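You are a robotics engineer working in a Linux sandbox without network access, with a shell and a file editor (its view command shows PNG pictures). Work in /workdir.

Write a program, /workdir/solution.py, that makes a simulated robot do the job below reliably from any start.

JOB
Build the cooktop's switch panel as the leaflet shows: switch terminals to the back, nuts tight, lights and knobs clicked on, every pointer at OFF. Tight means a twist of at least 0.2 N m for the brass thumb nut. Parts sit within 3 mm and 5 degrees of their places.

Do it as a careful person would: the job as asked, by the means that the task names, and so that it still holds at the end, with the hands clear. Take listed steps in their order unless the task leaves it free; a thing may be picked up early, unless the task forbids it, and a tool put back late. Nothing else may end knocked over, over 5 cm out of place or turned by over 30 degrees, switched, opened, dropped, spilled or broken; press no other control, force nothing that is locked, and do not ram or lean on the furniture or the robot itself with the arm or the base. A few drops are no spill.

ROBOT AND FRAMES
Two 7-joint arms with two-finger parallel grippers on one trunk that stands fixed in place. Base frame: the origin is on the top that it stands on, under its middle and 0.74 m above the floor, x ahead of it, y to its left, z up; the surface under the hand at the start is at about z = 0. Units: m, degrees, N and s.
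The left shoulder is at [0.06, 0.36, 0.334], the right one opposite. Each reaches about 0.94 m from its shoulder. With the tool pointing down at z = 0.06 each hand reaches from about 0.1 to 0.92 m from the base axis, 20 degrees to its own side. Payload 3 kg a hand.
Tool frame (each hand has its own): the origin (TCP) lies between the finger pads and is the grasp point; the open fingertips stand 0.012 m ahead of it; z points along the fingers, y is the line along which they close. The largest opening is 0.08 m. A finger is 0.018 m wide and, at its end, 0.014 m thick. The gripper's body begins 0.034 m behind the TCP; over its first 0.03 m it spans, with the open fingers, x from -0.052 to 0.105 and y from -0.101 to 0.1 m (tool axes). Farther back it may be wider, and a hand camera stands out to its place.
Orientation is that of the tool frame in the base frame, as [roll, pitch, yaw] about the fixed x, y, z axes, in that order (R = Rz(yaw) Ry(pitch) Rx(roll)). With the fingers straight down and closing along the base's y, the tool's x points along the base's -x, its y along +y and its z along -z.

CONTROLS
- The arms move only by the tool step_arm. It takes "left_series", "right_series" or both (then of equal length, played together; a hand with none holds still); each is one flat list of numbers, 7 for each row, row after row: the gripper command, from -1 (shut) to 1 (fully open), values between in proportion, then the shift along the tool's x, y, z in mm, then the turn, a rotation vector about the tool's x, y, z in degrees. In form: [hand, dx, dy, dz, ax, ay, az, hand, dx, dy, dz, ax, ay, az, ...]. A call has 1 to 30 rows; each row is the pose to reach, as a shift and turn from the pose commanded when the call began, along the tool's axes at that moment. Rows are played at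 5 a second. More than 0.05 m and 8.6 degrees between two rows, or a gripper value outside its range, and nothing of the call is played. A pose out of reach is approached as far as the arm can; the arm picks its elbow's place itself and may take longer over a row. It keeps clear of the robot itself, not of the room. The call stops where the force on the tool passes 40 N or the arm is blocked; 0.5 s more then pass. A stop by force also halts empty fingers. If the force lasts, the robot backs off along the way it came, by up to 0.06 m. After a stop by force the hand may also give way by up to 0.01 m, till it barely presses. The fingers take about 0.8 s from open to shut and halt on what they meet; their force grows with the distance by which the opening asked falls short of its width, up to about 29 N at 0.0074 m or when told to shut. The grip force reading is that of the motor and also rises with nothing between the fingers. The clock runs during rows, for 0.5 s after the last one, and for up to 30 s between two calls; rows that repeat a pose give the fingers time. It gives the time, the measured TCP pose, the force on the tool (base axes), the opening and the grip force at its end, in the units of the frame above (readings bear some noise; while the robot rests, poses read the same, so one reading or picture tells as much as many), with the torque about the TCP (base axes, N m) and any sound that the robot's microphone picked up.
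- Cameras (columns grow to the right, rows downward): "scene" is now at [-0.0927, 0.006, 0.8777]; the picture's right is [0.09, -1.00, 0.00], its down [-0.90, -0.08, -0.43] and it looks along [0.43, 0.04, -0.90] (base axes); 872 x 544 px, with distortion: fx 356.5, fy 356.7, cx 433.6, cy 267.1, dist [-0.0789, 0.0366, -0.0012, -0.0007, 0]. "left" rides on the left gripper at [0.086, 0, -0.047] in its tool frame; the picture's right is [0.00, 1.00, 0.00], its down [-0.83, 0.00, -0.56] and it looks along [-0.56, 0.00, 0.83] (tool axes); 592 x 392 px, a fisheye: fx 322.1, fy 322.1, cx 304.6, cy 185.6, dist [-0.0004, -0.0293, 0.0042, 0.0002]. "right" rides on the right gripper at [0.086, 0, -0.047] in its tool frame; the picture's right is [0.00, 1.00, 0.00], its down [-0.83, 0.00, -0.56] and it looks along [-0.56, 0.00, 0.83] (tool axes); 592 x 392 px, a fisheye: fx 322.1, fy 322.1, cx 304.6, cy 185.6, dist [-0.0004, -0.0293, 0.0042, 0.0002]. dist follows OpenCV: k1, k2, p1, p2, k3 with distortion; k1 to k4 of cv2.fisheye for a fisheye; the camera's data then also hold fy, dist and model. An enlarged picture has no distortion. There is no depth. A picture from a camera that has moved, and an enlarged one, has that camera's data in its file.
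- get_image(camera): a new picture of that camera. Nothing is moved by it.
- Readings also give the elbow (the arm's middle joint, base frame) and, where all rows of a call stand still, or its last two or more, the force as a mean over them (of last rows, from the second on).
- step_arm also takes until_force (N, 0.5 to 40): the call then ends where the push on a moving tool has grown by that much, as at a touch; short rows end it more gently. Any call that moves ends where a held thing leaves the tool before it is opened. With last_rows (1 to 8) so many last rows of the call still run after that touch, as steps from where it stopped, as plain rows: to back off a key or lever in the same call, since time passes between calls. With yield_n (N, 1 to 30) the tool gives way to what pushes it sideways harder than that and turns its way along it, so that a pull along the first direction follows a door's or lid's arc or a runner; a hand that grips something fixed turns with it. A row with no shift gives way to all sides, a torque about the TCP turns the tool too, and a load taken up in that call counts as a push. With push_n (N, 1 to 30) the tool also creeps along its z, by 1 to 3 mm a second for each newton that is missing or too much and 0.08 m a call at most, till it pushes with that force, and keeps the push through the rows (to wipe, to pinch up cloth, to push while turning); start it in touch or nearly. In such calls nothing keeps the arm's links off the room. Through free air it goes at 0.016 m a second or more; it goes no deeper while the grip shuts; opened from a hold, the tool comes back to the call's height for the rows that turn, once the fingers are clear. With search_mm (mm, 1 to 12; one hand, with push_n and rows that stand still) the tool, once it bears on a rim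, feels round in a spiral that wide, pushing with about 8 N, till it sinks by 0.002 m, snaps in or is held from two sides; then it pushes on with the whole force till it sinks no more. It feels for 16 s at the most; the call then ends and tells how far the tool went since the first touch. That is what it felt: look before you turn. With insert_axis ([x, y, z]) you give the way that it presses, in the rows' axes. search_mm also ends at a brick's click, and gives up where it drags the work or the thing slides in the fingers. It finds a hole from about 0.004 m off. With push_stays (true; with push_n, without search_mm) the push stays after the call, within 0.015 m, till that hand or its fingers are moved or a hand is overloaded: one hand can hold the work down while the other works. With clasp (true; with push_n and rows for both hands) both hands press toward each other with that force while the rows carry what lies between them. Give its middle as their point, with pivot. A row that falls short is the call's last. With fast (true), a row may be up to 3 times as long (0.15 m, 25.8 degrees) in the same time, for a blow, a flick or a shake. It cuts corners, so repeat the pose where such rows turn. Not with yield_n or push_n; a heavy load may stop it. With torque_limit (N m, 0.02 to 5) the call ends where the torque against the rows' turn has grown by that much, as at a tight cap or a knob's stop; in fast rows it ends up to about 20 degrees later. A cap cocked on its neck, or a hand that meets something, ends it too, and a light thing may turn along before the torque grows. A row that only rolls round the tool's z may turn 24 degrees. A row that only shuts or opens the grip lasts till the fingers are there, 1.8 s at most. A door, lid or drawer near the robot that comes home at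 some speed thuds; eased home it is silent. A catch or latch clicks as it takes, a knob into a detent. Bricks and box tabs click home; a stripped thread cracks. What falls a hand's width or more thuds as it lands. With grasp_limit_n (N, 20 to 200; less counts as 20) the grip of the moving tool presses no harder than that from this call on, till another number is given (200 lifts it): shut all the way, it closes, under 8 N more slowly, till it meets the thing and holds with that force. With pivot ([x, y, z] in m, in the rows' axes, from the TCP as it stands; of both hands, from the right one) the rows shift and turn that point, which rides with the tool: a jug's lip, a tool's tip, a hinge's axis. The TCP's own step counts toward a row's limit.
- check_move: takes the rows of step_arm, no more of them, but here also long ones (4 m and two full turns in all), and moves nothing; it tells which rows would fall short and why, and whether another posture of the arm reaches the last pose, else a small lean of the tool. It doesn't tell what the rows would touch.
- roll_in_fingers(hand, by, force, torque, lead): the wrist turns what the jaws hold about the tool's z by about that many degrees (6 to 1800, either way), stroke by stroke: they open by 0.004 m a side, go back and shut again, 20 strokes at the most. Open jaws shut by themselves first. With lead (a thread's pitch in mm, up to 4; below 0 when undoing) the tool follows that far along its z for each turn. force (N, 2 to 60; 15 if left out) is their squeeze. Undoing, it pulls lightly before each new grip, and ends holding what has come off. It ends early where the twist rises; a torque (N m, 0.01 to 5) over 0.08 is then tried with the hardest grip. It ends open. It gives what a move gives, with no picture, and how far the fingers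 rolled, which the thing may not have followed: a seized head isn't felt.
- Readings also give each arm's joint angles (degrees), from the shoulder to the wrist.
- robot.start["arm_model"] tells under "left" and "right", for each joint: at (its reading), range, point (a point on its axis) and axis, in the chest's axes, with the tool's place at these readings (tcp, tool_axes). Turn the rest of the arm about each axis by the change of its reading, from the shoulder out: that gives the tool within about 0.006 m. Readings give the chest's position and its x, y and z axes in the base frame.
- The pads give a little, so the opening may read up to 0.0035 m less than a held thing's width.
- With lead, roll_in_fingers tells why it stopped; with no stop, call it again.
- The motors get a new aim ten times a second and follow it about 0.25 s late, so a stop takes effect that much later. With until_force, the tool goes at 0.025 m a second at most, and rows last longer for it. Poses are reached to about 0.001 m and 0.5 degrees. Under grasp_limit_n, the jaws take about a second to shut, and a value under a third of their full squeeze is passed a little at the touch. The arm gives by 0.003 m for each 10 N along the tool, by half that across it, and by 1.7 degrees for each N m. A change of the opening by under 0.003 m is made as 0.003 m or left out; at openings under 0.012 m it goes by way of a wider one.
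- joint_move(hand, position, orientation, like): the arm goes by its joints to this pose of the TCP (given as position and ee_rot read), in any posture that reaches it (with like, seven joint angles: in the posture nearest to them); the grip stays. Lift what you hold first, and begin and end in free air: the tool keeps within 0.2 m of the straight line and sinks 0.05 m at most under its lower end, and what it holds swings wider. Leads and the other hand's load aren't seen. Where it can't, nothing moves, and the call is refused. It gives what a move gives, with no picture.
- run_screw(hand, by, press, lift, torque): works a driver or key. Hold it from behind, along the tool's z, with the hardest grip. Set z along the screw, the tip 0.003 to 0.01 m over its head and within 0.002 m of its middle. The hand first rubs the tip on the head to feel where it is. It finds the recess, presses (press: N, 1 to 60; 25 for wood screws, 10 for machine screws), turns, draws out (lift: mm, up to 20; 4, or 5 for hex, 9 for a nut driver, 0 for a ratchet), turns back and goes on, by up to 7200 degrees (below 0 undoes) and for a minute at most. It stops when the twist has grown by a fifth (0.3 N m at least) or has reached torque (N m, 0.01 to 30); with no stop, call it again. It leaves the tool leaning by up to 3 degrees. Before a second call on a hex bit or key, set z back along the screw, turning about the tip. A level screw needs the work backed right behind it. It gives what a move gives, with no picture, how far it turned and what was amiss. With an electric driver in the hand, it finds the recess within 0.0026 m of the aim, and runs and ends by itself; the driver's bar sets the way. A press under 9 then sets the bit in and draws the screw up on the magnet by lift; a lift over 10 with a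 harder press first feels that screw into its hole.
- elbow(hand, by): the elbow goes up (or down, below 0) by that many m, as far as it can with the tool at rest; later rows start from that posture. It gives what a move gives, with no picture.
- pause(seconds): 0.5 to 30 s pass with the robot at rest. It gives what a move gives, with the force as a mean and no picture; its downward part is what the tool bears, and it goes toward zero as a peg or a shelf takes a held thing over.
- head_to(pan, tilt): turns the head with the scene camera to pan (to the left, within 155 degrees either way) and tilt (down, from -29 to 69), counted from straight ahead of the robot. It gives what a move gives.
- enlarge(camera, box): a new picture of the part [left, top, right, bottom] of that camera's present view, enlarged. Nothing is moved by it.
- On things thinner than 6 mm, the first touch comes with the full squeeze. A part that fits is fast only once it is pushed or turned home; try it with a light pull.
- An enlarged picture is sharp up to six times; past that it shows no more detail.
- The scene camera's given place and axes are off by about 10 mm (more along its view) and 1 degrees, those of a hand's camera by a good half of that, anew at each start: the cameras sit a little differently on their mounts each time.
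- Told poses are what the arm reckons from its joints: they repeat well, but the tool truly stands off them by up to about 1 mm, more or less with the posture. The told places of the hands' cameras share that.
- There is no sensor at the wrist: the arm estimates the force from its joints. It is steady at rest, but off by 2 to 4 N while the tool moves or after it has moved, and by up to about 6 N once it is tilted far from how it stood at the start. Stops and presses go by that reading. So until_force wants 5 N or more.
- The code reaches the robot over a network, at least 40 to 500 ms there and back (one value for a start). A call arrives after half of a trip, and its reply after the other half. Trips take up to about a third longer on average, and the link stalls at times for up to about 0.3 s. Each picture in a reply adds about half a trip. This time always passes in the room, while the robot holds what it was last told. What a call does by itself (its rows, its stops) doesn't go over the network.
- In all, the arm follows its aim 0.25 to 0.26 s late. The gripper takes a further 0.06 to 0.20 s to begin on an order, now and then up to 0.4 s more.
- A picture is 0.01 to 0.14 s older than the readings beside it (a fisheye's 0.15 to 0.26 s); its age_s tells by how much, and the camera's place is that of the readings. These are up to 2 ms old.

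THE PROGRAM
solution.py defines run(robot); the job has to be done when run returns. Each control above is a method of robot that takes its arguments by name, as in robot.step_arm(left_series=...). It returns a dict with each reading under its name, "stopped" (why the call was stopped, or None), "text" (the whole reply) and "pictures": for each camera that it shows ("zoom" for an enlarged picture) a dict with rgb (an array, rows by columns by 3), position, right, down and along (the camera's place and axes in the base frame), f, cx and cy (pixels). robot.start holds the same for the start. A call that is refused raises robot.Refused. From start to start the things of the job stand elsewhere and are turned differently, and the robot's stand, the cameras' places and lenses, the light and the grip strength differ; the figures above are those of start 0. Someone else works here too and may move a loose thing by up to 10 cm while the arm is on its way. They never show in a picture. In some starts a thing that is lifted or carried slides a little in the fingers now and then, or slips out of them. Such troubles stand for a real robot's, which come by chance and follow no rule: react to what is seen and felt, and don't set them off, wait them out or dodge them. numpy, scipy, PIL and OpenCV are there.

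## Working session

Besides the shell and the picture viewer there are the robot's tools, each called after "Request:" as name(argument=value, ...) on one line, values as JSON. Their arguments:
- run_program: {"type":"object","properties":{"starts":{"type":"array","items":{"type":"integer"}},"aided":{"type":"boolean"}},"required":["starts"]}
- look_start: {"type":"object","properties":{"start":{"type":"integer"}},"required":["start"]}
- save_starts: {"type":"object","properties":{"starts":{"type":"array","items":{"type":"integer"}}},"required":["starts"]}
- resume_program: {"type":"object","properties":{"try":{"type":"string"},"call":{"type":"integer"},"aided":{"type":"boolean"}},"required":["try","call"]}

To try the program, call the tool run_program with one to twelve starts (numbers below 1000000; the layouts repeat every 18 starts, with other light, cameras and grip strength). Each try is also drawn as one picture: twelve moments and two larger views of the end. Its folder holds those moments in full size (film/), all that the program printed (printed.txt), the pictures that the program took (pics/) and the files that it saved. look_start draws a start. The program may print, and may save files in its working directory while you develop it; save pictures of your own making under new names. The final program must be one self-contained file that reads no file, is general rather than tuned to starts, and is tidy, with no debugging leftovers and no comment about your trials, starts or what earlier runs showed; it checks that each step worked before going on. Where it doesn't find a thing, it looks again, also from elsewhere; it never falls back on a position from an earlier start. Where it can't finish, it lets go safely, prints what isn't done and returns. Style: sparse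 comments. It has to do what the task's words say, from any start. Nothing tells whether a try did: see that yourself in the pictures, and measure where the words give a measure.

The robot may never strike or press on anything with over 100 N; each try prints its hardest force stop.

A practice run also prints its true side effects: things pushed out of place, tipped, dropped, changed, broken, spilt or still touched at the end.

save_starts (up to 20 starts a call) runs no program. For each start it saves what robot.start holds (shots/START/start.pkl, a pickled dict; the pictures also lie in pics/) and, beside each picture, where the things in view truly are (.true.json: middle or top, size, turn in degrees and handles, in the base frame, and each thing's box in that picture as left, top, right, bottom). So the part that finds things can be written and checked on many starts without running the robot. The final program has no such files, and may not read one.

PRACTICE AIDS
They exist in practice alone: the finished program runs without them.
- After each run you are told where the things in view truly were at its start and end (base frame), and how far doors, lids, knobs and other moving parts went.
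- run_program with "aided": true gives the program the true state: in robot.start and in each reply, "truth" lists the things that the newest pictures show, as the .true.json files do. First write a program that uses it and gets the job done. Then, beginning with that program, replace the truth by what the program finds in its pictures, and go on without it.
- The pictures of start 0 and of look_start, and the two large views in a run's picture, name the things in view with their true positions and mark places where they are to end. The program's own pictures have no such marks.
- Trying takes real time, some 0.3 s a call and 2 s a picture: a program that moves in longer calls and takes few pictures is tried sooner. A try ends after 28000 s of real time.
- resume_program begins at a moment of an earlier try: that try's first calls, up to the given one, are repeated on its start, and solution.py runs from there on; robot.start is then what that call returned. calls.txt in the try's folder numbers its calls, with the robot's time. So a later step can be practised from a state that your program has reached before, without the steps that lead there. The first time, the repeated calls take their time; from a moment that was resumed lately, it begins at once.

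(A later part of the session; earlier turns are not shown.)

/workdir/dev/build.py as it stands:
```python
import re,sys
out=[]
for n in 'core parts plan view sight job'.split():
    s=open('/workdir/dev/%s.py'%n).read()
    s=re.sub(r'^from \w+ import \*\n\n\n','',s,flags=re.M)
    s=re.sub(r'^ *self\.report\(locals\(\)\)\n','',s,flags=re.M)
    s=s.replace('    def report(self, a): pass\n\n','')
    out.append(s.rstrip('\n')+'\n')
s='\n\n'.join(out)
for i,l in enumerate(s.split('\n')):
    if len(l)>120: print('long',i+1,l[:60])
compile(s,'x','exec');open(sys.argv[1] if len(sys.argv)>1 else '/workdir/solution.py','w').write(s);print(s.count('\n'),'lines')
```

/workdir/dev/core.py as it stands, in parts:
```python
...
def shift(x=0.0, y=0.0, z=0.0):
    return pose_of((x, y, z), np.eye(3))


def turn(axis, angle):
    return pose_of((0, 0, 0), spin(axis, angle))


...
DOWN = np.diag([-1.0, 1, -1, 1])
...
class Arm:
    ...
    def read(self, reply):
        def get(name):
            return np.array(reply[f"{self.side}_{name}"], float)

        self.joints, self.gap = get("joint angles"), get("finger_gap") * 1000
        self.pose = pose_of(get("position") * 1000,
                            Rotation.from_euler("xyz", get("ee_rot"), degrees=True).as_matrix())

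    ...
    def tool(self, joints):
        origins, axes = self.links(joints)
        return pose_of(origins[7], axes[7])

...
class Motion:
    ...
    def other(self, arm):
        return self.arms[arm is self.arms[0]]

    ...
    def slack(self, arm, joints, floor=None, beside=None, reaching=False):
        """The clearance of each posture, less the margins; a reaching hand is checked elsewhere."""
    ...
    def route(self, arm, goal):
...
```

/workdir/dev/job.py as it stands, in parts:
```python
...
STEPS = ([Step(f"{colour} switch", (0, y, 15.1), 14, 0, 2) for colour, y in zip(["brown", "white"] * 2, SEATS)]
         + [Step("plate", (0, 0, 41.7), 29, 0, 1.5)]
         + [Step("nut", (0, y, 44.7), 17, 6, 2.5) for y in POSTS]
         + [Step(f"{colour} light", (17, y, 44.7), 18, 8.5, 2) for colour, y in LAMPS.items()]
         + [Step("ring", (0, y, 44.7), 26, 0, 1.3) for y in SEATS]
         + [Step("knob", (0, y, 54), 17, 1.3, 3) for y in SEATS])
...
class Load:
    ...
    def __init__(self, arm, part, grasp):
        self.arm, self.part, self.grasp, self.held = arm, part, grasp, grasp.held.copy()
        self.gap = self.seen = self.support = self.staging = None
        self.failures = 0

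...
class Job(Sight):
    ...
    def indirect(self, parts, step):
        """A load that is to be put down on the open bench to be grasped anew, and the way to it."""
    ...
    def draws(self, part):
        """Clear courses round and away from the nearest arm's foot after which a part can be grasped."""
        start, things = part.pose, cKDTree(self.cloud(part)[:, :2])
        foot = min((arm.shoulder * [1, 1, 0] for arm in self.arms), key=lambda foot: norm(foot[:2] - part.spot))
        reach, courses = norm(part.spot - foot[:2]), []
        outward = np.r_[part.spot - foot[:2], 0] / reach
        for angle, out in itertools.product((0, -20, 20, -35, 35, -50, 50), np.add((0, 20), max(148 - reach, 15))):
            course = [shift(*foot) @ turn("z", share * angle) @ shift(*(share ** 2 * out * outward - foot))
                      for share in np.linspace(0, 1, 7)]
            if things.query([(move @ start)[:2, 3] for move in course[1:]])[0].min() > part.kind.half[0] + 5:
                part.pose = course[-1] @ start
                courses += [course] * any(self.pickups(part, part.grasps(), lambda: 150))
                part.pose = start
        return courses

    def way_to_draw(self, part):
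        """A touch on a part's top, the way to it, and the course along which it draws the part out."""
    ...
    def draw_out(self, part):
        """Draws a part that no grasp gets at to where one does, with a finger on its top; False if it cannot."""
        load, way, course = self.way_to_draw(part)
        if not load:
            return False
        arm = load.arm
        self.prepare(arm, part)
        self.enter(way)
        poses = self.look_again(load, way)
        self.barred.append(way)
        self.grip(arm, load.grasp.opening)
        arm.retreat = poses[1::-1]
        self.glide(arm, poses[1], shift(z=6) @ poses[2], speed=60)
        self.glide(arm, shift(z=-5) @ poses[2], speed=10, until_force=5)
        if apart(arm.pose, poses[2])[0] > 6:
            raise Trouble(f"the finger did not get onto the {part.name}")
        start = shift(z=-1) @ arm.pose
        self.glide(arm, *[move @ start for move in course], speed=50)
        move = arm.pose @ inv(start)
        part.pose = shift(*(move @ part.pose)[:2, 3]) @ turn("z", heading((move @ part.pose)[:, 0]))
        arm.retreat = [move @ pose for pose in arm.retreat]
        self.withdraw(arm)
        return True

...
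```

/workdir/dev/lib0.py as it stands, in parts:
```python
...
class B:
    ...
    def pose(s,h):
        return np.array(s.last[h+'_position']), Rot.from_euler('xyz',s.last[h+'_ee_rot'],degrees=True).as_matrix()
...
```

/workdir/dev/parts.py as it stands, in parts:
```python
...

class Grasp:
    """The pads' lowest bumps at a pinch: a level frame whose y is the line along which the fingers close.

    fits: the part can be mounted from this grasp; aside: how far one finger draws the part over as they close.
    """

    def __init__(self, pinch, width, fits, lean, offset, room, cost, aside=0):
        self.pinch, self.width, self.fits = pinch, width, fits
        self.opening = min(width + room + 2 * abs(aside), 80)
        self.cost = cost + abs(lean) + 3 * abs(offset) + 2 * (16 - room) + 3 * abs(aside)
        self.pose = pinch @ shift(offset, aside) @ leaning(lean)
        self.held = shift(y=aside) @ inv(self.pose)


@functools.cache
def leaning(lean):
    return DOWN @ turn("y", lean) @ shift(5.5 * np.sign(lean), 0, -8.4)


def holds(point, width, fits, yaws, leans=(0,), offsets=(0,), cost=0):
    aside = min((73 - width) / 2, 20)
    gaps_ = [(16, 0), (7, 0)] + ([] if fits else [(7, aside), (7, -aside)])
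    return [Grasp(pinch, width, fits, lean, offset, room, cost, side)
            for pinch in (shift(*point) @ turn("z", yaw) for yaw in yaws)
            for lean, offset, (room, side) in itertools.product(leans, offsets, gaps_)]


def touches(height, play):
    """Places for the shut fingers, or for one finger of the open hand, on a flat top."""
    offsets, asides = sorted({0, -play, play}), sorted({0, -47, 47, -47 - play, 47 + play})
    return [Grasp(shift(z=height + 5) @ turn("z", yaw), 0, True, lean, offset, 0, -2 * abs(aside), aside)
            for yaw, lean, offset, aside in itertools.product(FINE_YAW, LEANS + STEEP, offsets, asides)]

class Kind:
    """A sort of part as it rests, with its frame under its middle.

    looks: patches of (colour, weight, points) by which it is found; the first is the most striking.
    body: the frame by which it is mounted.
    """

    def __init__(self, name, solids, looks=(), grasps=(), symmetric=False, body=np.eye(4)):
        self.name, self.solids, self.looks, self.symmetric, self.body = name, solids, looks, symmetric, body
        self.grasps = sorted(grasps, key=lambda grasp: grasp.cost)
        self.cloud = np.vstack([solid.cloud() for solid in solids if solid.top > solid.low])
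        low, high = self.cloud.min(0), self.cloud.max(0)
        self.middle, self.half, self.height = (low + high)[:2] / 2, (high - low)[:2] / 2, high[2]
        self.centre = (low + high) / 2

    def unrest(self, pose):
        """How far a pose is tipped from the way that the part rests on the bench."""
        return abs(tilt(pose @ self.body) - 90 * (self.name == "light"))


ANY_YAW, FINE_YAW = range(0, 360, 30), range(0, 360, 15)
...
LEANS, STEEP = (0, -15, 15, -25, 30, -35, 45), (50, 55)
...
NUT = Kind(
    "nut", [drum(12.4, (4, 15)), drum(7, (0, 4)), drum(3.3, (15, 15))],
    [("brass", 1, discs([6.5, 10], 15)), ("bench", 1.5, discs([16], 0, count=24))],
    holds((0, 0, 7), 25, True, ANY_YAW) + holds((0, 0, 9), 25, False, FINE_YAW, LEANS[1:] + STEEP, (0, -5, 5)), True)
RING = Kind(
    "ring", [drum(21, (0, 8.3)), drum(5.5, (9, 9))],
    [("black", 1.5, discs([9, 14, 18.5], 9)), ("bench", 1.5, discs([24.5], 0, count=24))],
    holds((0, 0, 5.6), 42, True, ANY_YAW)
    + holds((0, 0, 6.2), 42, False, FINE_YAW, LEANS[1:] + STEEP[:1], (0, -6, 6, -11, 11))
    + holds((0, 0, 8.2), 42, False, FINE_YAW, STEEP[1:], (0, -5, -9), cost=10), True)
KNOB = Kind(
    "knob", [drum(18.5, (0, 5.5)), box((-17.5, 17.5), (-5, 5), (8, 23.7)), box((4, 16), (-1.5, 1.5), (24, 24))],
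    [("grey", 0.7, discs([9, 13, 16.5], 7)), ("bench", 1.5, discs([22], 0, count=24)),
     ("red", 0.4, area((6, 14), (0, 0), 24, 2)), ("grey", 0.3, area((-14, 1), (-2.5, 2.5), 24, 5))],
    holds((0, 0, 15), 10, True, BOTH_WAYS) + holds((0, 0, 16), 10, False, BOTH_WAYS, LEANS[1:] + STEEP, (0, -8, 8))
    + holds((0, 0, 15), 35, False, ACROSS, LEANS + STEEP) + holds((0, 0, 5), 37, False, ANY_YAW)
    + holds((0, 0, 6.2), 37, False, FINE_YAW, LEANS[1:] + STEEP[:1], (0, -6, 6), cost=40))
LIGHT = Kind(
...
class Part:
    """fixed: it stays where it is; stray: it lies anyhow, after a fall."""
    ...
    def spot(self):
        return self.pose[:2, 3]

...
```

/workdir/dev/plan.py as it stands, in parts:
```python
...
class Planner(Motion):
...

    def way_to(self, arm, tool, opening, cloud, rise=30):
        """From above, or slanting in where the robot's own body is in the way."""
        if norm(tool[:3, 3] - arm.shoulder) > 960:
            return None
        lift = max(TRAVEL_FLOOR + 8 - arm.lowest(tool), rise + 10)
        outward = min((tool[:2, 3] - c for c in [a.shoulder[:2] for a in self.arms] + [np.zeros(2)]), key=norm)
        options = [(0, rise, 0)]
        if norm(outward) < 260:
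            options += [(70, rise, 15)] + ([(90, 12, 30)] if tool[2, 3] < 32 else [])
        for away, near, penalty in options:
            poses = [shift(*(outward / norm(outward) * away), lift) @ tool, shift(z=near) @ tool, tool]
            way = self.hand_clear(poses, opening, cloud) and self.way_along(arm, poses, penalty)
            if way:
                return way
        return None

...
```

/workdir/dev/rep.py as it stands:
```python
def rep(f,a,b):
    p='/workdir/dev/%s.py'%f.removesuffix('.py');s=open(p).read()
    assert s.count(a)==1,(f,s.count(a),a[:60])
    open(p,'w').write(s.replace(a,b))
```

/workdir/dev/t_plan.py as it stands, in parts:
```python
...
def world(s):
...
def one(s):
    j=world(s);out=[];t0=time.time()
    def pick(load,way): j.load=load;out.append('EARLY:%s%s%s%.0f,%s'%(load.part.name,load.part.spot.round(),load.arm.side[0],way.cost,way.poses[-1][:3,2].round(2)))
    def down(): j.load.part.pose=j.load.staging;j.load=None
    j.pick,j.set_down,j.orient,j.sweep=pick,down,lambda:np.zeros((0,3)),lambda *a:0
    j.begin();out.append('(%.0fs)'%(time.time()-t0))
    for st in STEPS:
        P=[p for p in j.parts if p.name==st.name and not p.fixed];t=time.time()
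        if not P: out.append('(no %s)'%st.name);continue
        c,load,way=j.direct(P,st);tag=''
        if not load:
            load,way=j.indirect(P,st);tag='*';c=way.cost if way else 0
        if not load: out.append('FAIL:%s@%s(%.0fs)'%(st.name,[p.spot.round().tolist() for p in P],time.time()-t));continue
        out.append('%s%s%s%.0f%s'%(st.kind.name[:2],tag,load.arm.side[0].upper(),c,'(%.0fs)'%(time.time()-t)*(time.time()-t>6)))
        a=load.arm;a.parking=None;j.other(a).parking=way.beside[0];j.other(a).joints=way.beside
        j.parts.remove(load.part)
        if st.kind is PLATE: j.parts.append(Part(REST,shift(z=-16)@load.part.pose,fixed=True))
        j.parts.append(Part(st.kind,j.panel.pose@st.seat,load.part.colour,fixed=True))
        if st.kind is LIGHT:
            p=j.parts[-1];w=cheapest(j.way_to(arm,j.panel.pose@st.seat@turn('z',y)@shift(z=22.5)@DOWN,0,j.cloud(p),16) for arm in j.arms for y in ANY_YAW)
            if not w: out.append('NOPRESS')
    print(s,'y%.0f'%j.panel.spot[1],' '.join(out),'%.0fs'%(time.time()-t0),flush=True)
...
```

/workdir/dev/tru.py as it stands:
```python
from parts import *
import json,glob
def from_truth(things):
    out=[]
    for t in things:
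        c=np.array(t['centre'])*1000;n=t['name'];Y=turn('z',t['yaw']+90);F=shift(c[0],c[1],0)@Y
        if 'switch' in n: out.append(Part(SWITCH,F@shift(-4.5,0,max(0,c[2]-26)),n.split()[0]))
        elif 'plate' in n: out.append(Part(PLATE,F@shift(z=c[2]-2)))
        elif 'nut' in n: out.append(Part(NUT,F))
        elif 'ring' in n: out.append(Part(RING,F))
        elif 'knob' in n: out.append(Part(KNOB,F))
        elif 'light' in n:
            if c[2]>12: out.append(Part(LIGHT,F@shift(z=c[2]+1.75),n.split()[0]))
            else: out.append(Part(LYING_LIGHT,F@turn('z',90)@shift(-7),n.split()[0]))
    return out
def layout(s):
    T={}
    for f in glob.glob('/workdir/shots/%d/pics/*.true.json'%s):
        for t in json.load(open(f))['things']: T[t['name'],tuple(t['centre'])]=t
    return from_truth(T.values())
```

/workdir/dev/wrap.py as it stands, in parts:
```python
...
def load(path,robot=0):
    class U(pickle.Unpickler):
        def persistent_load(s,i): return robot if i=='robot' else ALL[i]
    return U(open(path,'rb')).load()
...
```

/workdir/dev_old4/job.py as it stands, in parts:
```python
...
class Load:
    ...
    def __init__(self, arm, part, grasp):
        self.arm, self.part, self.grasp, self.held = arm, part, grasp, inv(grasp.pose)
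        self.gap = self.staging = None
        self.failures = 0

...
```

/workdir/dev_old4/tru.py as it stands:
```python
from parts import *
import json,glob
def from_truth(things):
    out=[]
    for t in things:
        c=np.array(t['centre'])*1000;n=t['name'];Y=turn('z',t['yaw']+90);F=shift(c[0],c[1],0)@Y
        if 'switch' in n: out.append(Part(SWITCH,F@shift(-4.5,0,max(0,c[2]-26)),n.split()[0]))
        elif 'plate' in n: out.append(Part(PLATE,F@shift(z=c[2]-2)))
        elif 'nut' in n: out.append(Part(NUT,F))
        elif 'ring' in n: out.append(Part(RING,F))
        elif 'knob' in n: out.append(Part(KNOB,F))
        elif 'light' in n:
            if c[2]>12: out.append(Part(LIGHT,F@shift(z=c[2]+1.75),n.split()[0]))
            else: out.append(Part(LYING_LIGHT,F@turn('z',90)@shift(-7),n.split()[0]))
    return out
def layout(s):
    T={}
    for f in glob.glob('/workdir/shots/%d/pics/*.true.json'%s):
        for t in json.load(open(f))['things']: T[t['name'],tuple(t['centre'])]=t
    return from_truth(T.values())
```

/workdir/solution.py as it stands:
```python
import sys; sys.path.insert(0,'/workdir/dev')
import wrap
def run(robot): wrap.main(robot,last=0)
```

```bash
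cd /workdir/dev; python - <<'EOF'
from rep import rep
s=open('parts.py').read()
a=s.index('class Grasp:');b=s.index('class Kind:')
s=s[:a]+'''class Grasp:
    """The pads' lowest bumps at a pinch: a level frame whose y is the line along which the fingers close.

    fits: the part can be mounted from this grasp.
    """

    def __init__(self, pinch, width, fits, lean, offset, room, cost):
        self.pinch, self.width, self.fits, self.opening = pinch, width, fits, width + room
        self.cost = cost + abs(lean) + 3 * abs(offset) + 2 * (16 - room)
        self.pose = pinch @ shift(offset) @ leaning(lean)


@functools.cache
def leaning(lean):
    return DOWN @ turn("y", lean) @ shift(5.5 * np.sign(lean), 0, -8.4)


def holds(point, width, fits, yaws, leans=(0,), offsets=(0,), cost=0):
    return [Grasp(pinch, width, fits, lean, offset, room, cost)
            for pinch in (shift(*point) @ turn("z", yaw) for yaw in yaws)
            for lean, offset, room in itertools.product(leans, offsets, (16, 7))]


def touches(height, play):
    """Places for the shut fingers, or for one finger of the open hand, on a flat top."""
    offsets, asides = sorted({0, -play, play}), sorted({0, -47, 47, -47 - play, 47 + play})
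    return [Grasp(turn("z", yaw) @ shift(0, aside, height + 5), 80 * bool(aside), True, lean, offset, 0, abs(aside))
            for yaw, lean, offset, aside in itertools.product(FINE_YAW, LEANS + STEEP, offsets, asides)]


'''+s[b:]
open('parts.py','w').write(s)
rep('parts','''    holds((0, 0, 5.6), 42, True, ANY_YAW)
    + holds((0, 0, 6.2), 42, False, FINE_YAW, LEANS[1:] + STEEP[:1], (0, -6, 6, -11, 11))
    + holds((0, 0, 8.2), 42, False, FINE_YAW, STEEP[1:], (0, -5, -9), cost=10), True)''','''    holds((0, 0, 5.6), 42, True, ANY_YAW) + holds((0, 0, 6.2), 42, False, FINE_YAW, LEANS[1:], (0, -4, 4)), True)''')
rep('parts','LEANS[1:] + STEEP, (0, -5, 5)), True)','LEANS[1:] + STEEP, (0, -2, 2)), True)')
rep('parts','LEANS[1:] + STEEP[:1], (0, -6, 6), cost=40))','LEANS[1:], (0, -3, 3), cost=40))')
rep('job','grasp.held.copy()','inv(grasp.pose)')
rep('job','lambda: 150))','lambda: 50))')
rep('job','start = shift(z=-1) @ arm.pose','start = shift(z=-2) @ arm.pose')
rep('t_plan','''    j.pick,''','''    def draw(p):
        l,w,c=j.way_to_draw(p);out.append('DRAW%s'%p.spot.round())
        if l: p.pose=c[-1]@p.pose;out.append('%s%.0f->%s'%(l.arm.side[0],w.cost,p.spot.round()))
        return bool(l)
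    j.draw_out=draw
    j.pick,''')
rep('t_plan','''            load,way=j.indirect(P,st);tag='*';c=way.cost if way else 0
''','''            load,way=j.indirect(P,st);tag='*'
            if not load and st.kind in (RING,NUT,KNOB) and any(draw(p) for p in P): load,way=j.indirect(P,st)
            c=way.cost if way else 0
''')
EOF
time python t_plan.py
```

```text
1 y136 (2s) swL119 swL64 swL57 swL94 plL69 nuL84 nuL39 liL66 liL114 riR60 riR22 riR40 riL80 knR62 knR22 knR22 (no knob) 21s
0 y36 (5s) swR66 swL63 swL79 swL100 plL70 nuL68 nuL55 li*L7 li*L8 riL50 riL47 riR63 riR101 knR20 knR21 knR23 (no knob) 27s
2 y-465 EARLY:orange light[ 454. -291.]r28,[ 0.  0. -1.] (4s) swL92 swR91 swR158 swR57 plR76 nuR80 nuR17 liR89 liR69 riR80 riR80 riR76 riR79 knR84 knR87 kn*R7 (no knob) 24s
3 y-165 EARLY:ring[ 184. -421.]r103,[-0.67  0.22 -0.71] EARLY:orange light[410.  40.]l31,[ 0.  0. -1.] (18s) swR68 swR30 swR55 swR95 plR35 nuR21 nuR135 liR21 liL123 riL26 riL29 riL41 riR125 knR26 knR29 knR84 (no knob) 37s
4 y36 (3s) swR65 swR89 swR42 sw*L98(12s) plL21 nuL118 nuR112 liL126 li*L8 riL52 riL37 riL41 riL50 knL30 knL26 knL23 (no knob) 35s
6 y-80 EARLY:red light[362. 164.]r32,[ 0.  0. -1.] (5s) swR81 swR28 swR43 swR57 plR20 nuR22 nuR135 liL120 li*L9 riL22 riL40 riL55 riR98 knR20 knR47 kn*R10 (no knob) 22s
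5 y-14 EARLY:orange light[412. 182.]l30,[ 0.  0. -1.] (4s) swR65 swR60 swR103 swR78 plR23 nuR97 (no nut) liR95 liL129 riR61 riR23 ri*R135(10s) DRAW[ 88. -38.] FAIL:ring@[[88.0, -38.0]](29s) knR23 knR32 knR36 kn*R10 58s
7 y-265 (1s) swL65 swL24 swL27 swL65 plL23 nuR62 nuR136 li*R9 liR89 riR35 riR83 riR97 ri*R60(12s) knR37 knR81 knR85 (no knob) 31s
9 y-164 (0s) swR71 swR26 swR56 swR69 plR35 nuR20 nuR131 liR22 li*R11 riR22 riL66 riR198 riR193 knR29 knR87 kn*R8 (no knob) 26s
8 y-265 DRAW[ 178. -319.] l151->[ 200. -311.] EARLY:ring[ 200. -311.]l94,[-0.24 -0.11 -0.97] (21s) swL64 swL26 swL27 swL48 plL27 nuR60 nuR82 li*R9(6s) li*R9 riR34 riL62 riR128 (no ring) knR38 knR82 kn*R8 kn*R38 50s
10 y-364 EARLY:red light[ 419. -131.]r30,[ 0.  0. -1.] (8s) swL64 swL27 swL69 swR114 plR102 nuR77 nuR71 liR86 li*R25 riR79 riR82 riR82 (no ring) knR83 knR85 knR86 knR88 24s
11 y-385 (0s) swL65 swL33 swR161 swR56 plR80 nuR79 nuR93 li*R7 li*R7 riR78 riR80 riR80 riR80 knR83 knR85 knR87 (no knob) 26s
12 y20 (1s) swL66 swL62 swL88 swL58 plL21 nuR66 nuR84 li*R11 li*R11 riR19 riL84 riL54 ri*L43(25s) knL26 knL23 kn*L10 (no knob) 49s
13 y-165 DRAW[ 178. -376.] r169->[ 191. -429.] EARLY:ring[ 191. -429.]r85,[-0.66  0.24 -0.71] (21s) swL63 swL23 swL63 swL35 plL23 nuR109 (no nut) li*R10 liR85 riR26 riR36 riL66 riR182 knR26 knR28 knR73 knR92 43s
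15 y-465 (0s) swL98 swR118 sw*L55(20s) swR167 plR76 nuR79 nuR16 liR71 liR142 riR80 riR82 riR98 riR118 knR83 knR83 knR77 (no knob) 35s
14 y-180 DRAW[ 181. -342.] l162->[ 206. -338.] EARLY:ring[ 206. -338.]l98,[-0.19 -0.18 -0.97] (19s) swL63 swL20 swL36 swL75 plL23 nuR61 nuR141 liR83 liR90 riR24 riL66 riR178 ri*R61(12s) knR19 knR34 knR89 (no knob) 46s
16 y8 (2s) swR66 swL67 swR92 swR92 plR22 nuR80 nuR100 liR48 li*R29 riR22 riR42 riL64 ri*L93(12s) knL38 knL27 knL22 (no knob) 33s
17 y54 (3s) swR99 swL65 swL90 swL63 plL22 nuL76 nuL39 li*L23 liL73 riL38 riL27 riR60 ri*R68(20s) knR20 knR21 knR22 (no knob) 41s
real	5m20.593s
user	10m21.463s
sys	0m2.968s
```

```bash
cd /workdir/dev; python - <<'EOF'
from rep import rep
rep('job','''        foot = min((arm.shoulder * [1, 1, 0] for arm in self.arms), key=lambda foot: norm(foot[:2] - part.spot))
        reach, courses = norm(part.spot - foot[:2]), []
        outward = np.r_[part.spot - foot[:2], 0] / reach
''','''        outward, courses = self.off_foot(part.spot), []
        foot, reach = np.r_[part.spot, 0] - outward, norm(outward)
''')
rep('job','share ** 2 * out * outward - foot','share ** 2 * out / reach * outward - foot')
rep('job',"the nearest arm's foot after","the nearest foot of the robot after")
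rep('plan','''        outward = min((tool[:2, 3] - c for c in [a.shoulder[:2] for a in self.arms] + [np.zeros(2)]), key=norm)
''','''        outward = self.off_foot(tool[:2, 3])
''')
rep('plan','shift(*(outward / norm(outward) * away), lift)','shift(*(outward / norm(outward) * away + [0, 0, lift]))')
rep('plan','''    def way_to(self''','''    def off_foot(self, spot):
        """The level vector to a spot from the nearest of the arms' feet and the pole."""
        return np.r_[min([spot] + [spot - arm.shoulder[:2] for arm in self.arms], key=norm), 0]

    def way_to(self''')
EOF
time python t_plan.py 5 14
```

```text
14 y-180 DRAW[ 181. -342.] l162->[ 206. -338.] EARLY:ring[ 206. -338.]l98,[-0.19 -0.18 -0.97] (18s) swL63 swL20 swL36 swL75 plL23 nuR61 nuR141 liR83 liR90 riR24 riL66 riR178 ri*R61(10s) knR19 knR34 knR89 (no knob) 40s
5 y-14 EARLY:orange light[412. 182.]l30,[ 0.  0. -1.] (4s) swR65 swR60 swR103 swR78 plR23 nuR97 (no nut) liR95 liL129 riR61 riR23 ri*R135(10s) DRAW[ 88. -38.] l129->[ 108. -102.] ri*L41(31s) knL29 knL42 knR67 kn*R10 58s
real	0m58.204s
user	1m36.654s
sys	0m0.996s
```

```bash
cd /workdir
python dev/build.py
```

```text
2028 lines
```

Request:
run_program(starts=[23,32])

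```text
start 23: the program ran to its end; ended at 1206 s after 456 calls; force stops 4, the hardest at 55 N; side effects: none; picture: runs/043_start23/film.png
truly, at the start (base frame, m): brown burner switch middle [0.126, 0.205, 0.026], turned -101.0 degrees; white burner switch middle [0.243, 0.309, 0.026], turned -81.0 degrees; brown burner switch middle [0.31, 0.235, 0.026], turned -147.0 degrees; white burner switch middle [0.347, 0.357, 0.026], turned 31.0 degrees; dial plate middle [0.393, -0.012, 0.018], turned -86.0 degrees; dial ring middle [0.088, -0.038, 0.005], turned -76.0 degrees; dial ring middle [0.486, -0.376, 0.005], turned -114.0 degrees; dial ring middle [0.439, -0.45, 0.005], turned -150.0 degrees; dial ring middle [0.003, -0.225, 0.005], turned -137.0 degrees; brass thumb nut middle [0.272, -0.366, 0.008], turned 66.0 degrees; brass thumb nut middle [0.205, -0.483, 0.008], turned 74.0 degrees; red pilot light middle [0.462, 0.358, 0.006], turned -95.0 degrees; orange pilot light middle [0.409, 0.188, 0.007], turned -62.0 degrees; burner knob middle [0.357, -0.236, 0.012], turned 3.0 degrees; burner knob middle [0.374, -0.32, 0.012], turned -146.0 degrees; burner knob middle [0.517, -0.29, 0.012], turned -96.0 degrees
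truly, at the end (base frame, m): brown burner switch middle [0.257, -0.048, 0.041], turned -90.0 degrees; white burner switch middle [0.257, -0.114, 0.041], turned -90.0 degrees; brown burner switch middle [0.258, 0.084, 0.041], turned -90.0 degrees; white burner switch middle [0.258, 0.018, 0.041], turned -90.0 degrees; dial plate middle [0.253, -0.015, 0.043], turned -90.0 degrees; dial ring middle [0.088, -0.038, 0.005], turned -76.0 degrees; dial ring middle [0.254, 0.084, 0.049], turned 6.0 degrees; dial ring middle [0.253, 0.019, 0.049], turned -120.0 degrees; dial ring middle [0.003, -0.225, 0.005], turned -137.0 degrees; brass thumb nut middle [0.253, 0.137, 0.052], turned 137.0 degrees; brass thumb nut middle [0.253, -0.167, 0.052], turned 146.0 degrees; red pilot light middle [0.27, 0.051, 0.043], turned -25.0 degrees; orange pilot light middle [0.27, -0.081, 0.043], turned -25.0 degrees; burner knob middle [0.357, -0.236, 0.012], turned 3.0 degrees; burner knob middle [0.374, -0.32, 0.012], turned -146.0 degrees; burner knob middle [0.517, -0.29, 0.012], turned -96.0 degrees
Trying again: the brown switch lies otherwise than thought.
Trying again: the red light lies otherwise than thought.
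Trying again: the ring lies otherwise than thought.
Trying again: no clear way for the right arm.
Trying again: the way to the ring is not clear.
Trying again: no clear way for the right arm.
Trying again: no clear way for the right arm.
Trying again: the ring lies otherwise than thought.
Trying again: no clear way for the right arm.
Trying again: no clear way for the right arm.
Trying again: no clear way for the right arm.
Trying again: no clear way for the right arm.
Trying again: no clear way for the right arm.
Trying again: no clear way for the right arm.
Trying again: no clear way for the right arm.
Trying again: no clear way for the right arm.
Trying again: no clear way for the right arm.
Trying again: no clear way for the right arm.
Trying again: no clear way for the right arm.
Trying again: no clear way for the right arm.
Trying again: no clear way for the right arm.
Trying again: no clear way for the right arm.
Trying again: no clear way for the right arm.
Trying again: no clear way for the right arm.
Trying again: no clear way for the right arm.
Trying again: no clear way for the right arm.
Trying again: no clear way for the right arm.
Trying again: no clear way for the right arm.
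Trying again: no clear way for the right arm.
Trying again: no clear way for the right arm.
Trying again: no clear way for the right arm.
Trying again: no clear way for the right arm.
Trying again: no clear way for the right arm.
Trying again: no clear way for the right arm.
Trying again: no clear way for the right arm.
Trying again: no clear way for the right arm.
Trying again: no clear way for the right arm.
Trying again: no clear way for the right arm.
Trying again: no clear way for the right arm.
Trying again: no clear way for the right arm.
Trying again: no clear way for the right arm.
Trying again: no clear way for the right arm.
Giving up: the ring at -33 mm could not be fitted.
Not done: the ring at -33 mm, the ring at -99 mm, the knob at +99 mm, the knob at +33 mm, the knob at -33 mm, the knob at -99 mm.

start 32: the program ran to its end; ended at 1252 s after 559 calls; force stops 4, the hardest at 62 N; side effects: none; picture: runs/043_start32/film.png
truly, at the start (base frame, m): brown burner switch middle [0.216, 0.092, 0.026], turned 29.0 degrees; white burner switch middle [0.234, 0.185, 0.026], turned -79.0 degrees; brown burner switch middle [0.387, 0.115, 0.026], turned -49.0 degrees; white burner switch middle [0.467, 0.247, 0.026], turned 83.0 degrees; dial plate middle [0.462, -0.165, 0.018], turned -90.0 degrees; dial ring middle [0.181, -0.342, 0.005], turned -91.0 degrees; dial ring middle [0.295, -0.409, 0.005], turned 87.0 degrees; dial ring middle [0.252, -0.649, 0.005], turned 25.0 degrees; dial ring middle [0.144, -0.494, 0.005], turned 23.0 degrees; brass thumb nut middle [0.18, -0.593, 0.008], turned 142.0 degrees; brass thumb nut middle [0.395, -0.586, 0.008], turned 72.0 degrees; red pilot light middle [0.396, 0.244, 0.006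], turned -60.0 degrees; orange pilot light middle [0.475, 0.067, 0.006], turned -100.0 degrees; burner knob middle [0.392, -0.371, 0.012], turned -87.0 degrees; burner knob middle [0.345, -0.496, 0.012], turned -143.0 degrees; burner knob middle [0.472, -0.416, 0.012], turned -108.0 degrees
truly, at the end (base frame, m): brown burner switch middle [0.308, -0.197, 0.041], turned -90.0 degrees; white burner switch middle [0.308, -0.264, 0.041], turned -90.0 degrees; brown burner switch middle [0.308, -0.065, 0.041], turned -90.0 degrees; white burner switch middle [0.307, -0.132, 0.041], turned -90.0 degrees; dial plate middle [0.303, -0.165, 0.043], turned -90.0 degrees; dial ring middle [0.303, -0.065, 0.049], turned -106.0 degrees; dial ring middle [0.303, -0.198, 0.049], turned -33.0 degrees; dial ring middle [0.303, -0.132, 0.049], turned -158.0 degrees; dial ring middle [0.303, -0.264, 0.049], turned 38.0 degrees; brass thumb nut middle [0.303, -0.317, 0.052], turned -26.0 degrees; brass thumb nut middle [0.303, -0.013, 0.052], turned -137.0 degrees; red pilot light middle [0.32, -0.099, 0.043], turned 36.0 degrees; orange pilot light middle [0.321, -0.231, 0.043], turned 21.0 degrees; burner knob middle [0.304, -0.197, 0.066], turned -90.0 degrees; burner knob middle [0.304, -0.264, 0.066], turned -90.0 degrees; burner knob middle [0.303, -0.065, 0.066], turned -90.0 degrees
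Trying again: the way to the ring is not clear.
Trying again: the orange light lies otherwise than thought.
Trying again: the fingers did not get hold of the ring.
Trying again: the ring is not where it was.
The switch panel is built.
```

```bash
cd /workdir; ls runs/043_start23 | head; tail -60 runs/043_start23/calls.txt | cut -c1-200
```

```text
calls.txt
film
film.png
pics
printed.txt
solution.py
393 1012.3 s enlarge
394 1013.2 s check_move
395 1014.3 s step_arm
396 1015.6 s step_arm
397 1017.7 s step_arm
398 1019.5 s step_arm
399 1019.8 s enlarge
400 1021.0 s step_arm
401 1021.6 s check_move
402 1028.3 s step_arm
403 1030.7 s step_arm
404 1031.0 s enlarge
405 1032.1 s step_arm
406 1035.5 s step_arm
407 1036.6 s step_arm
408 1038.1 s step_arm
409 1039.4 s step_arm
410 1039.6 s enlarge
411 1043.2 s joint_move
412 1045.2 s joint_move
413 1045.4 s check_move
414 1045.6 s enlarge
415 1046.1 s check_move
416 1047.3 s step_arm
417 1048.6 s step_arm
418 1050.5 s step_arm
419 1052.1 s step_arm
420 1052.3 s enlarge
421 1053.6 s step_arm
422 1054.2 s check_move
423 1060.9 s step_arm
424 1062.9 s step_arm
425 1063.1 s enlarge
426 1064.2 s step_arm
427 1067.3 s step_arm
428 1069.0 s step_arm
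429 1070.5 s step_arm
430 1071.8 s step_arm
431 1072.0 s enlarge
432 1102.5 s joint_move
433 1105.8 s joint_move
434 1106.0 s check_move
435 1106.2 s enlarge
436 1107.6 s check_move
437 1138.6 s joint_move
438 1138.9 s check_move
439 1139.1 s enlarge
440 1140.2 s check_move
441 1142.0 s step_arm
442 1144.3 s step_arm
443 1146.0 s step_arm
444 1148.1 s step_arm
445 1149.8 s step_arm
446 1165.8 s joint_move
447 1166.0 s check_move
448 1167.8 s step_arm
449 1168.0 s enlarge
450 1200.6 s joint_move
451 1202.8 s joint_move
452 1205.5 s joint_move
```

View /workdir/runs/043_start23/film.png

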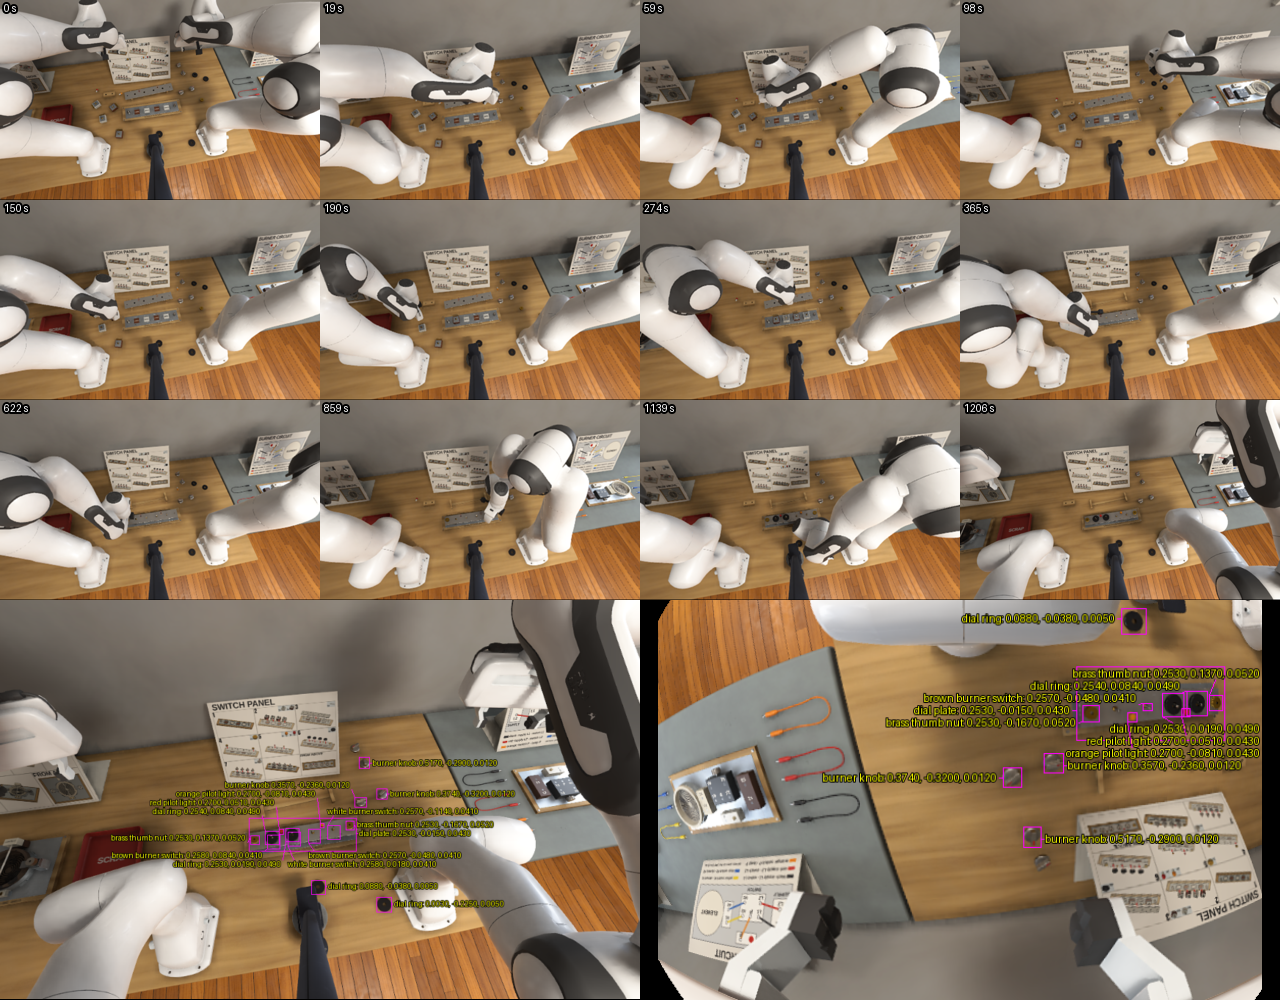

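```bash
cd /workdir/dev; ls ../runs/043_start23/pics | tail -8; cat > /tmp/r.py <<'EOF'
import sys;sys.path.insert(0,'/workdir/dev')
from t_plan import *
np.set_printoptions(precision=1,suppress=True,linewidth=200)
j=world(5);j.parts=[p for p in j.parts if p.kind in (PANEL,KNOB,HOLDER) or (p.kind is RING and p.spot[0]<100)]
j.parts+=[Part(st.kind,j.panel.pose@st.seat,fixed=True) for st in STEPS[:11]]
P=[p for p in j.parts if p.kind is RING and not p.fixed];print([p.spot for p in P])
for k in range(5):
    t=time.time();load,way=j.indirect(P,STEPS[11]);a=way.arm;o=j.other(a);o.joints=way.beside
    print(load.part.spot,a.side,way.cost,way.joints,way.poses[0][:3,3],way.poses[-1][:3,2],j.slack(a,way.joints[None],TRAVEL_FLOOR),'%.0fs'%(time.time()-t))
    for start in (PARKED,STOWED):
        a.joints=start;t=time.time()
        try: r=j.route(a,way.joints);print('   ',len(r),'%.1fs'%(time.time()-t))
        except Refusal: print('    fail %.1fs'%(time.time()-t))
    j.barred.append(way)
EOF
python /tmp/r.py
```

```text
482_zoom.json
482_zoom.png
486_zoom.json
486_zoom.png
491_zoom.json
491_zoom.png
501_zoom.json
501_zoom.png
[array([ 88., -38.]), array([   3., -225.])]
[   3. -225.] right 150.64553589386833 [ 39.4 -17.5  64.2 172.4  35.2  66.3  -6. ] [   2.4 -226.9  103. ] [-0.2 -0.7 -0.7] [-7.6] 13s
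    2 0.5s
    2 0.5s
[   3. -225.] right 157.4337713002019 [ 22.9 -29.6  78.1 172.   50.7  75.8 -11. ] [   6.2 -219.9  103. ] [-0.4 -0.6 -0.7] [-5.9] 13s
    fail 3.8s
    fail 3.6s
[   3. -225.] right 177.95982823670428 [ 24.4 -56.5  91.8 168.2  60.3  95.8 -28.5] [   2.4 -226.9  103. ] [-0.2 -0.7 -0.7] [-7.9] 13s
    fail 3.9s
    fail 3.6s
[   3. -225.] right 206.73240036121908 [-154.5   25.5 -105.9  172.5   47.8   72.5   -8.5] [   6.2 -219.9  103. ] [-0.4 -0.6 -0.7] [-5.6] 14s
    fail 3.7s
    fail 3.9sTraceback (most recent call last):
  File "/tmp/r.py", line 8, in <module>
    t=time.time();load,way=j.indirect(P,STEPS[11]);a=way.arm;o=j.other(a);o.joints=way.beside
                                                     ^^^^^^^
AttributeError: 'NoneType' object has no attribute 'arm'
```

```bash
cd /workdir; cat dev/mont.py | head -20; ls runs/043_start23/pics | grep png | tail -5; cat runs/043_start23/pics/491_zoom.json; echo; cat runs/043_start23/pics/501_zoom.json; python dev/mont.py 043_start23 3 420 486_zoom 491_zoom 501_zoom
```

```text
import sys,cv2,numpy as np,glob,os
def mont(files,cols,size,out='/workdir/pics/t.png'):
    ims=[]
    for f in files:
        im=cv2.imread(f) if isinstance(f,str) else f
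        s=size/max(im.shape[:2]);im=cv2.resize(im,None,fx=s,fy=s,interpolation=cv2.INTER_AREA)
        if isinstance(f,str): cv2.putText(im,os.path.basename(f)[:-4],(4,16),0,.55,(0,255,0),1)
        ims.append(im)
    H=max(i.shape[0] for i in ims)
    ims=[cv2.copyMakeBorder(i,0,H-i.shape[0],0,size-i.shape[1],0) for i in ims]
    while len(ims)%cols: ims.append(np.zeros_like(ims[0]))
    cv2.imwrite(out,np.vstack([np.hstack(ims[i:i+cols]) for i in range(0,len(ims),cols)]))
if __name__=='__main__':
    d=glob.glob('/workdir/runs/%s*'%sys.argv[1])[0]
    fs=[]
    for n in sys.argv[4:]: fs+=sorted(glob.glob(d+'/'+n+'.png'))
    mont(fs,int(sys.argv[2]),int(sys.argv[3]))
476_zoom.png
482_zoom.png
486_zoom.png
491_zoom.png
501_zoom.png
{"position": [-0.0007, -0.2302, 0.1985], "right": [-0.867, 0.4982, 0.0002], "down": [0.4798, 0.8352, -0.2689], "along": [-0.1342, -0.233, -0.9632], "f": 417.4, "cx": 312.2, "cy": 163.9, "age_s": 0.241}
{"position": [-0.013, -0.2283, 0.1965], "right": [-0.8677, 0.4971, -0.0002], "down": [0.4884, 0.8524, -0.1871], "along": [-0.0928, -0.1624, -0.9824], "f": 415.5, "cx": 315.6, "cy": 170.1, "age_s": 0.238}Traceback (most recent call last):
  File "/workdir/dev/mont.py", line 17, in <module>
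    mont(fs,int(sys.argv[2]),int(sys.argv[3]))
    ~~~~^^^^^^^^^^^^^^^^^^^^^^^^^^^^^^^^^^^^^^
  File "/workdir/dev/mont.py", line 9, in mont
    H=max(i.shape[0] for i in ims)
ValueError: max() iterable argument is empty
```

View /workdir/pics/t.png

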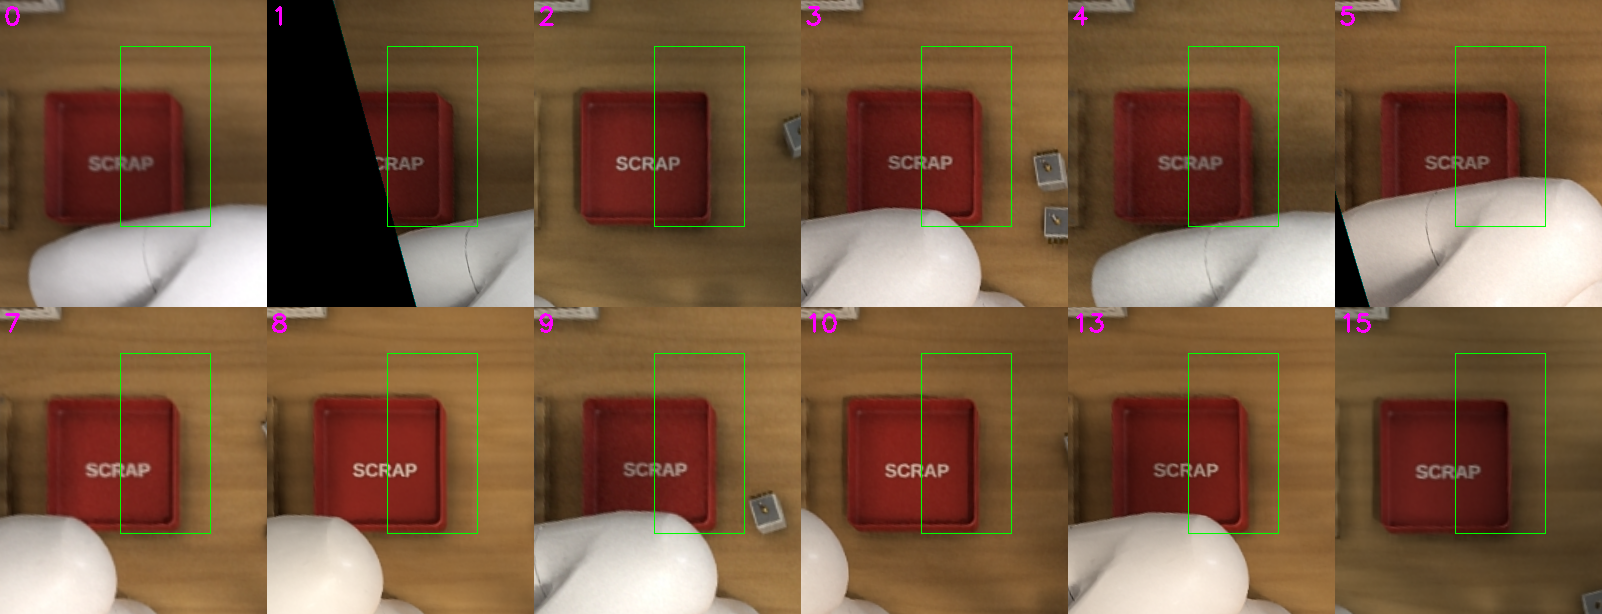

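```bash
cd /workdir; python dev/mont.py 043_start23 3 400 pics/486_zoom pics/491_zoom pics/501_zoom; cat runs/043_start23/pics/486_zoom.json
```

```text
{"position": [-0.0035, -0.2352, 0.1961], "right": [-0.867, 0.4983, -0.001], "down": [0.4902, 0.8524, -0.1821], "along": [-0.0899, -0.1584, -0.9833], "f": 415.5, "cx": 315.6, "cy": 171.7, "age_s": 0.233}
```

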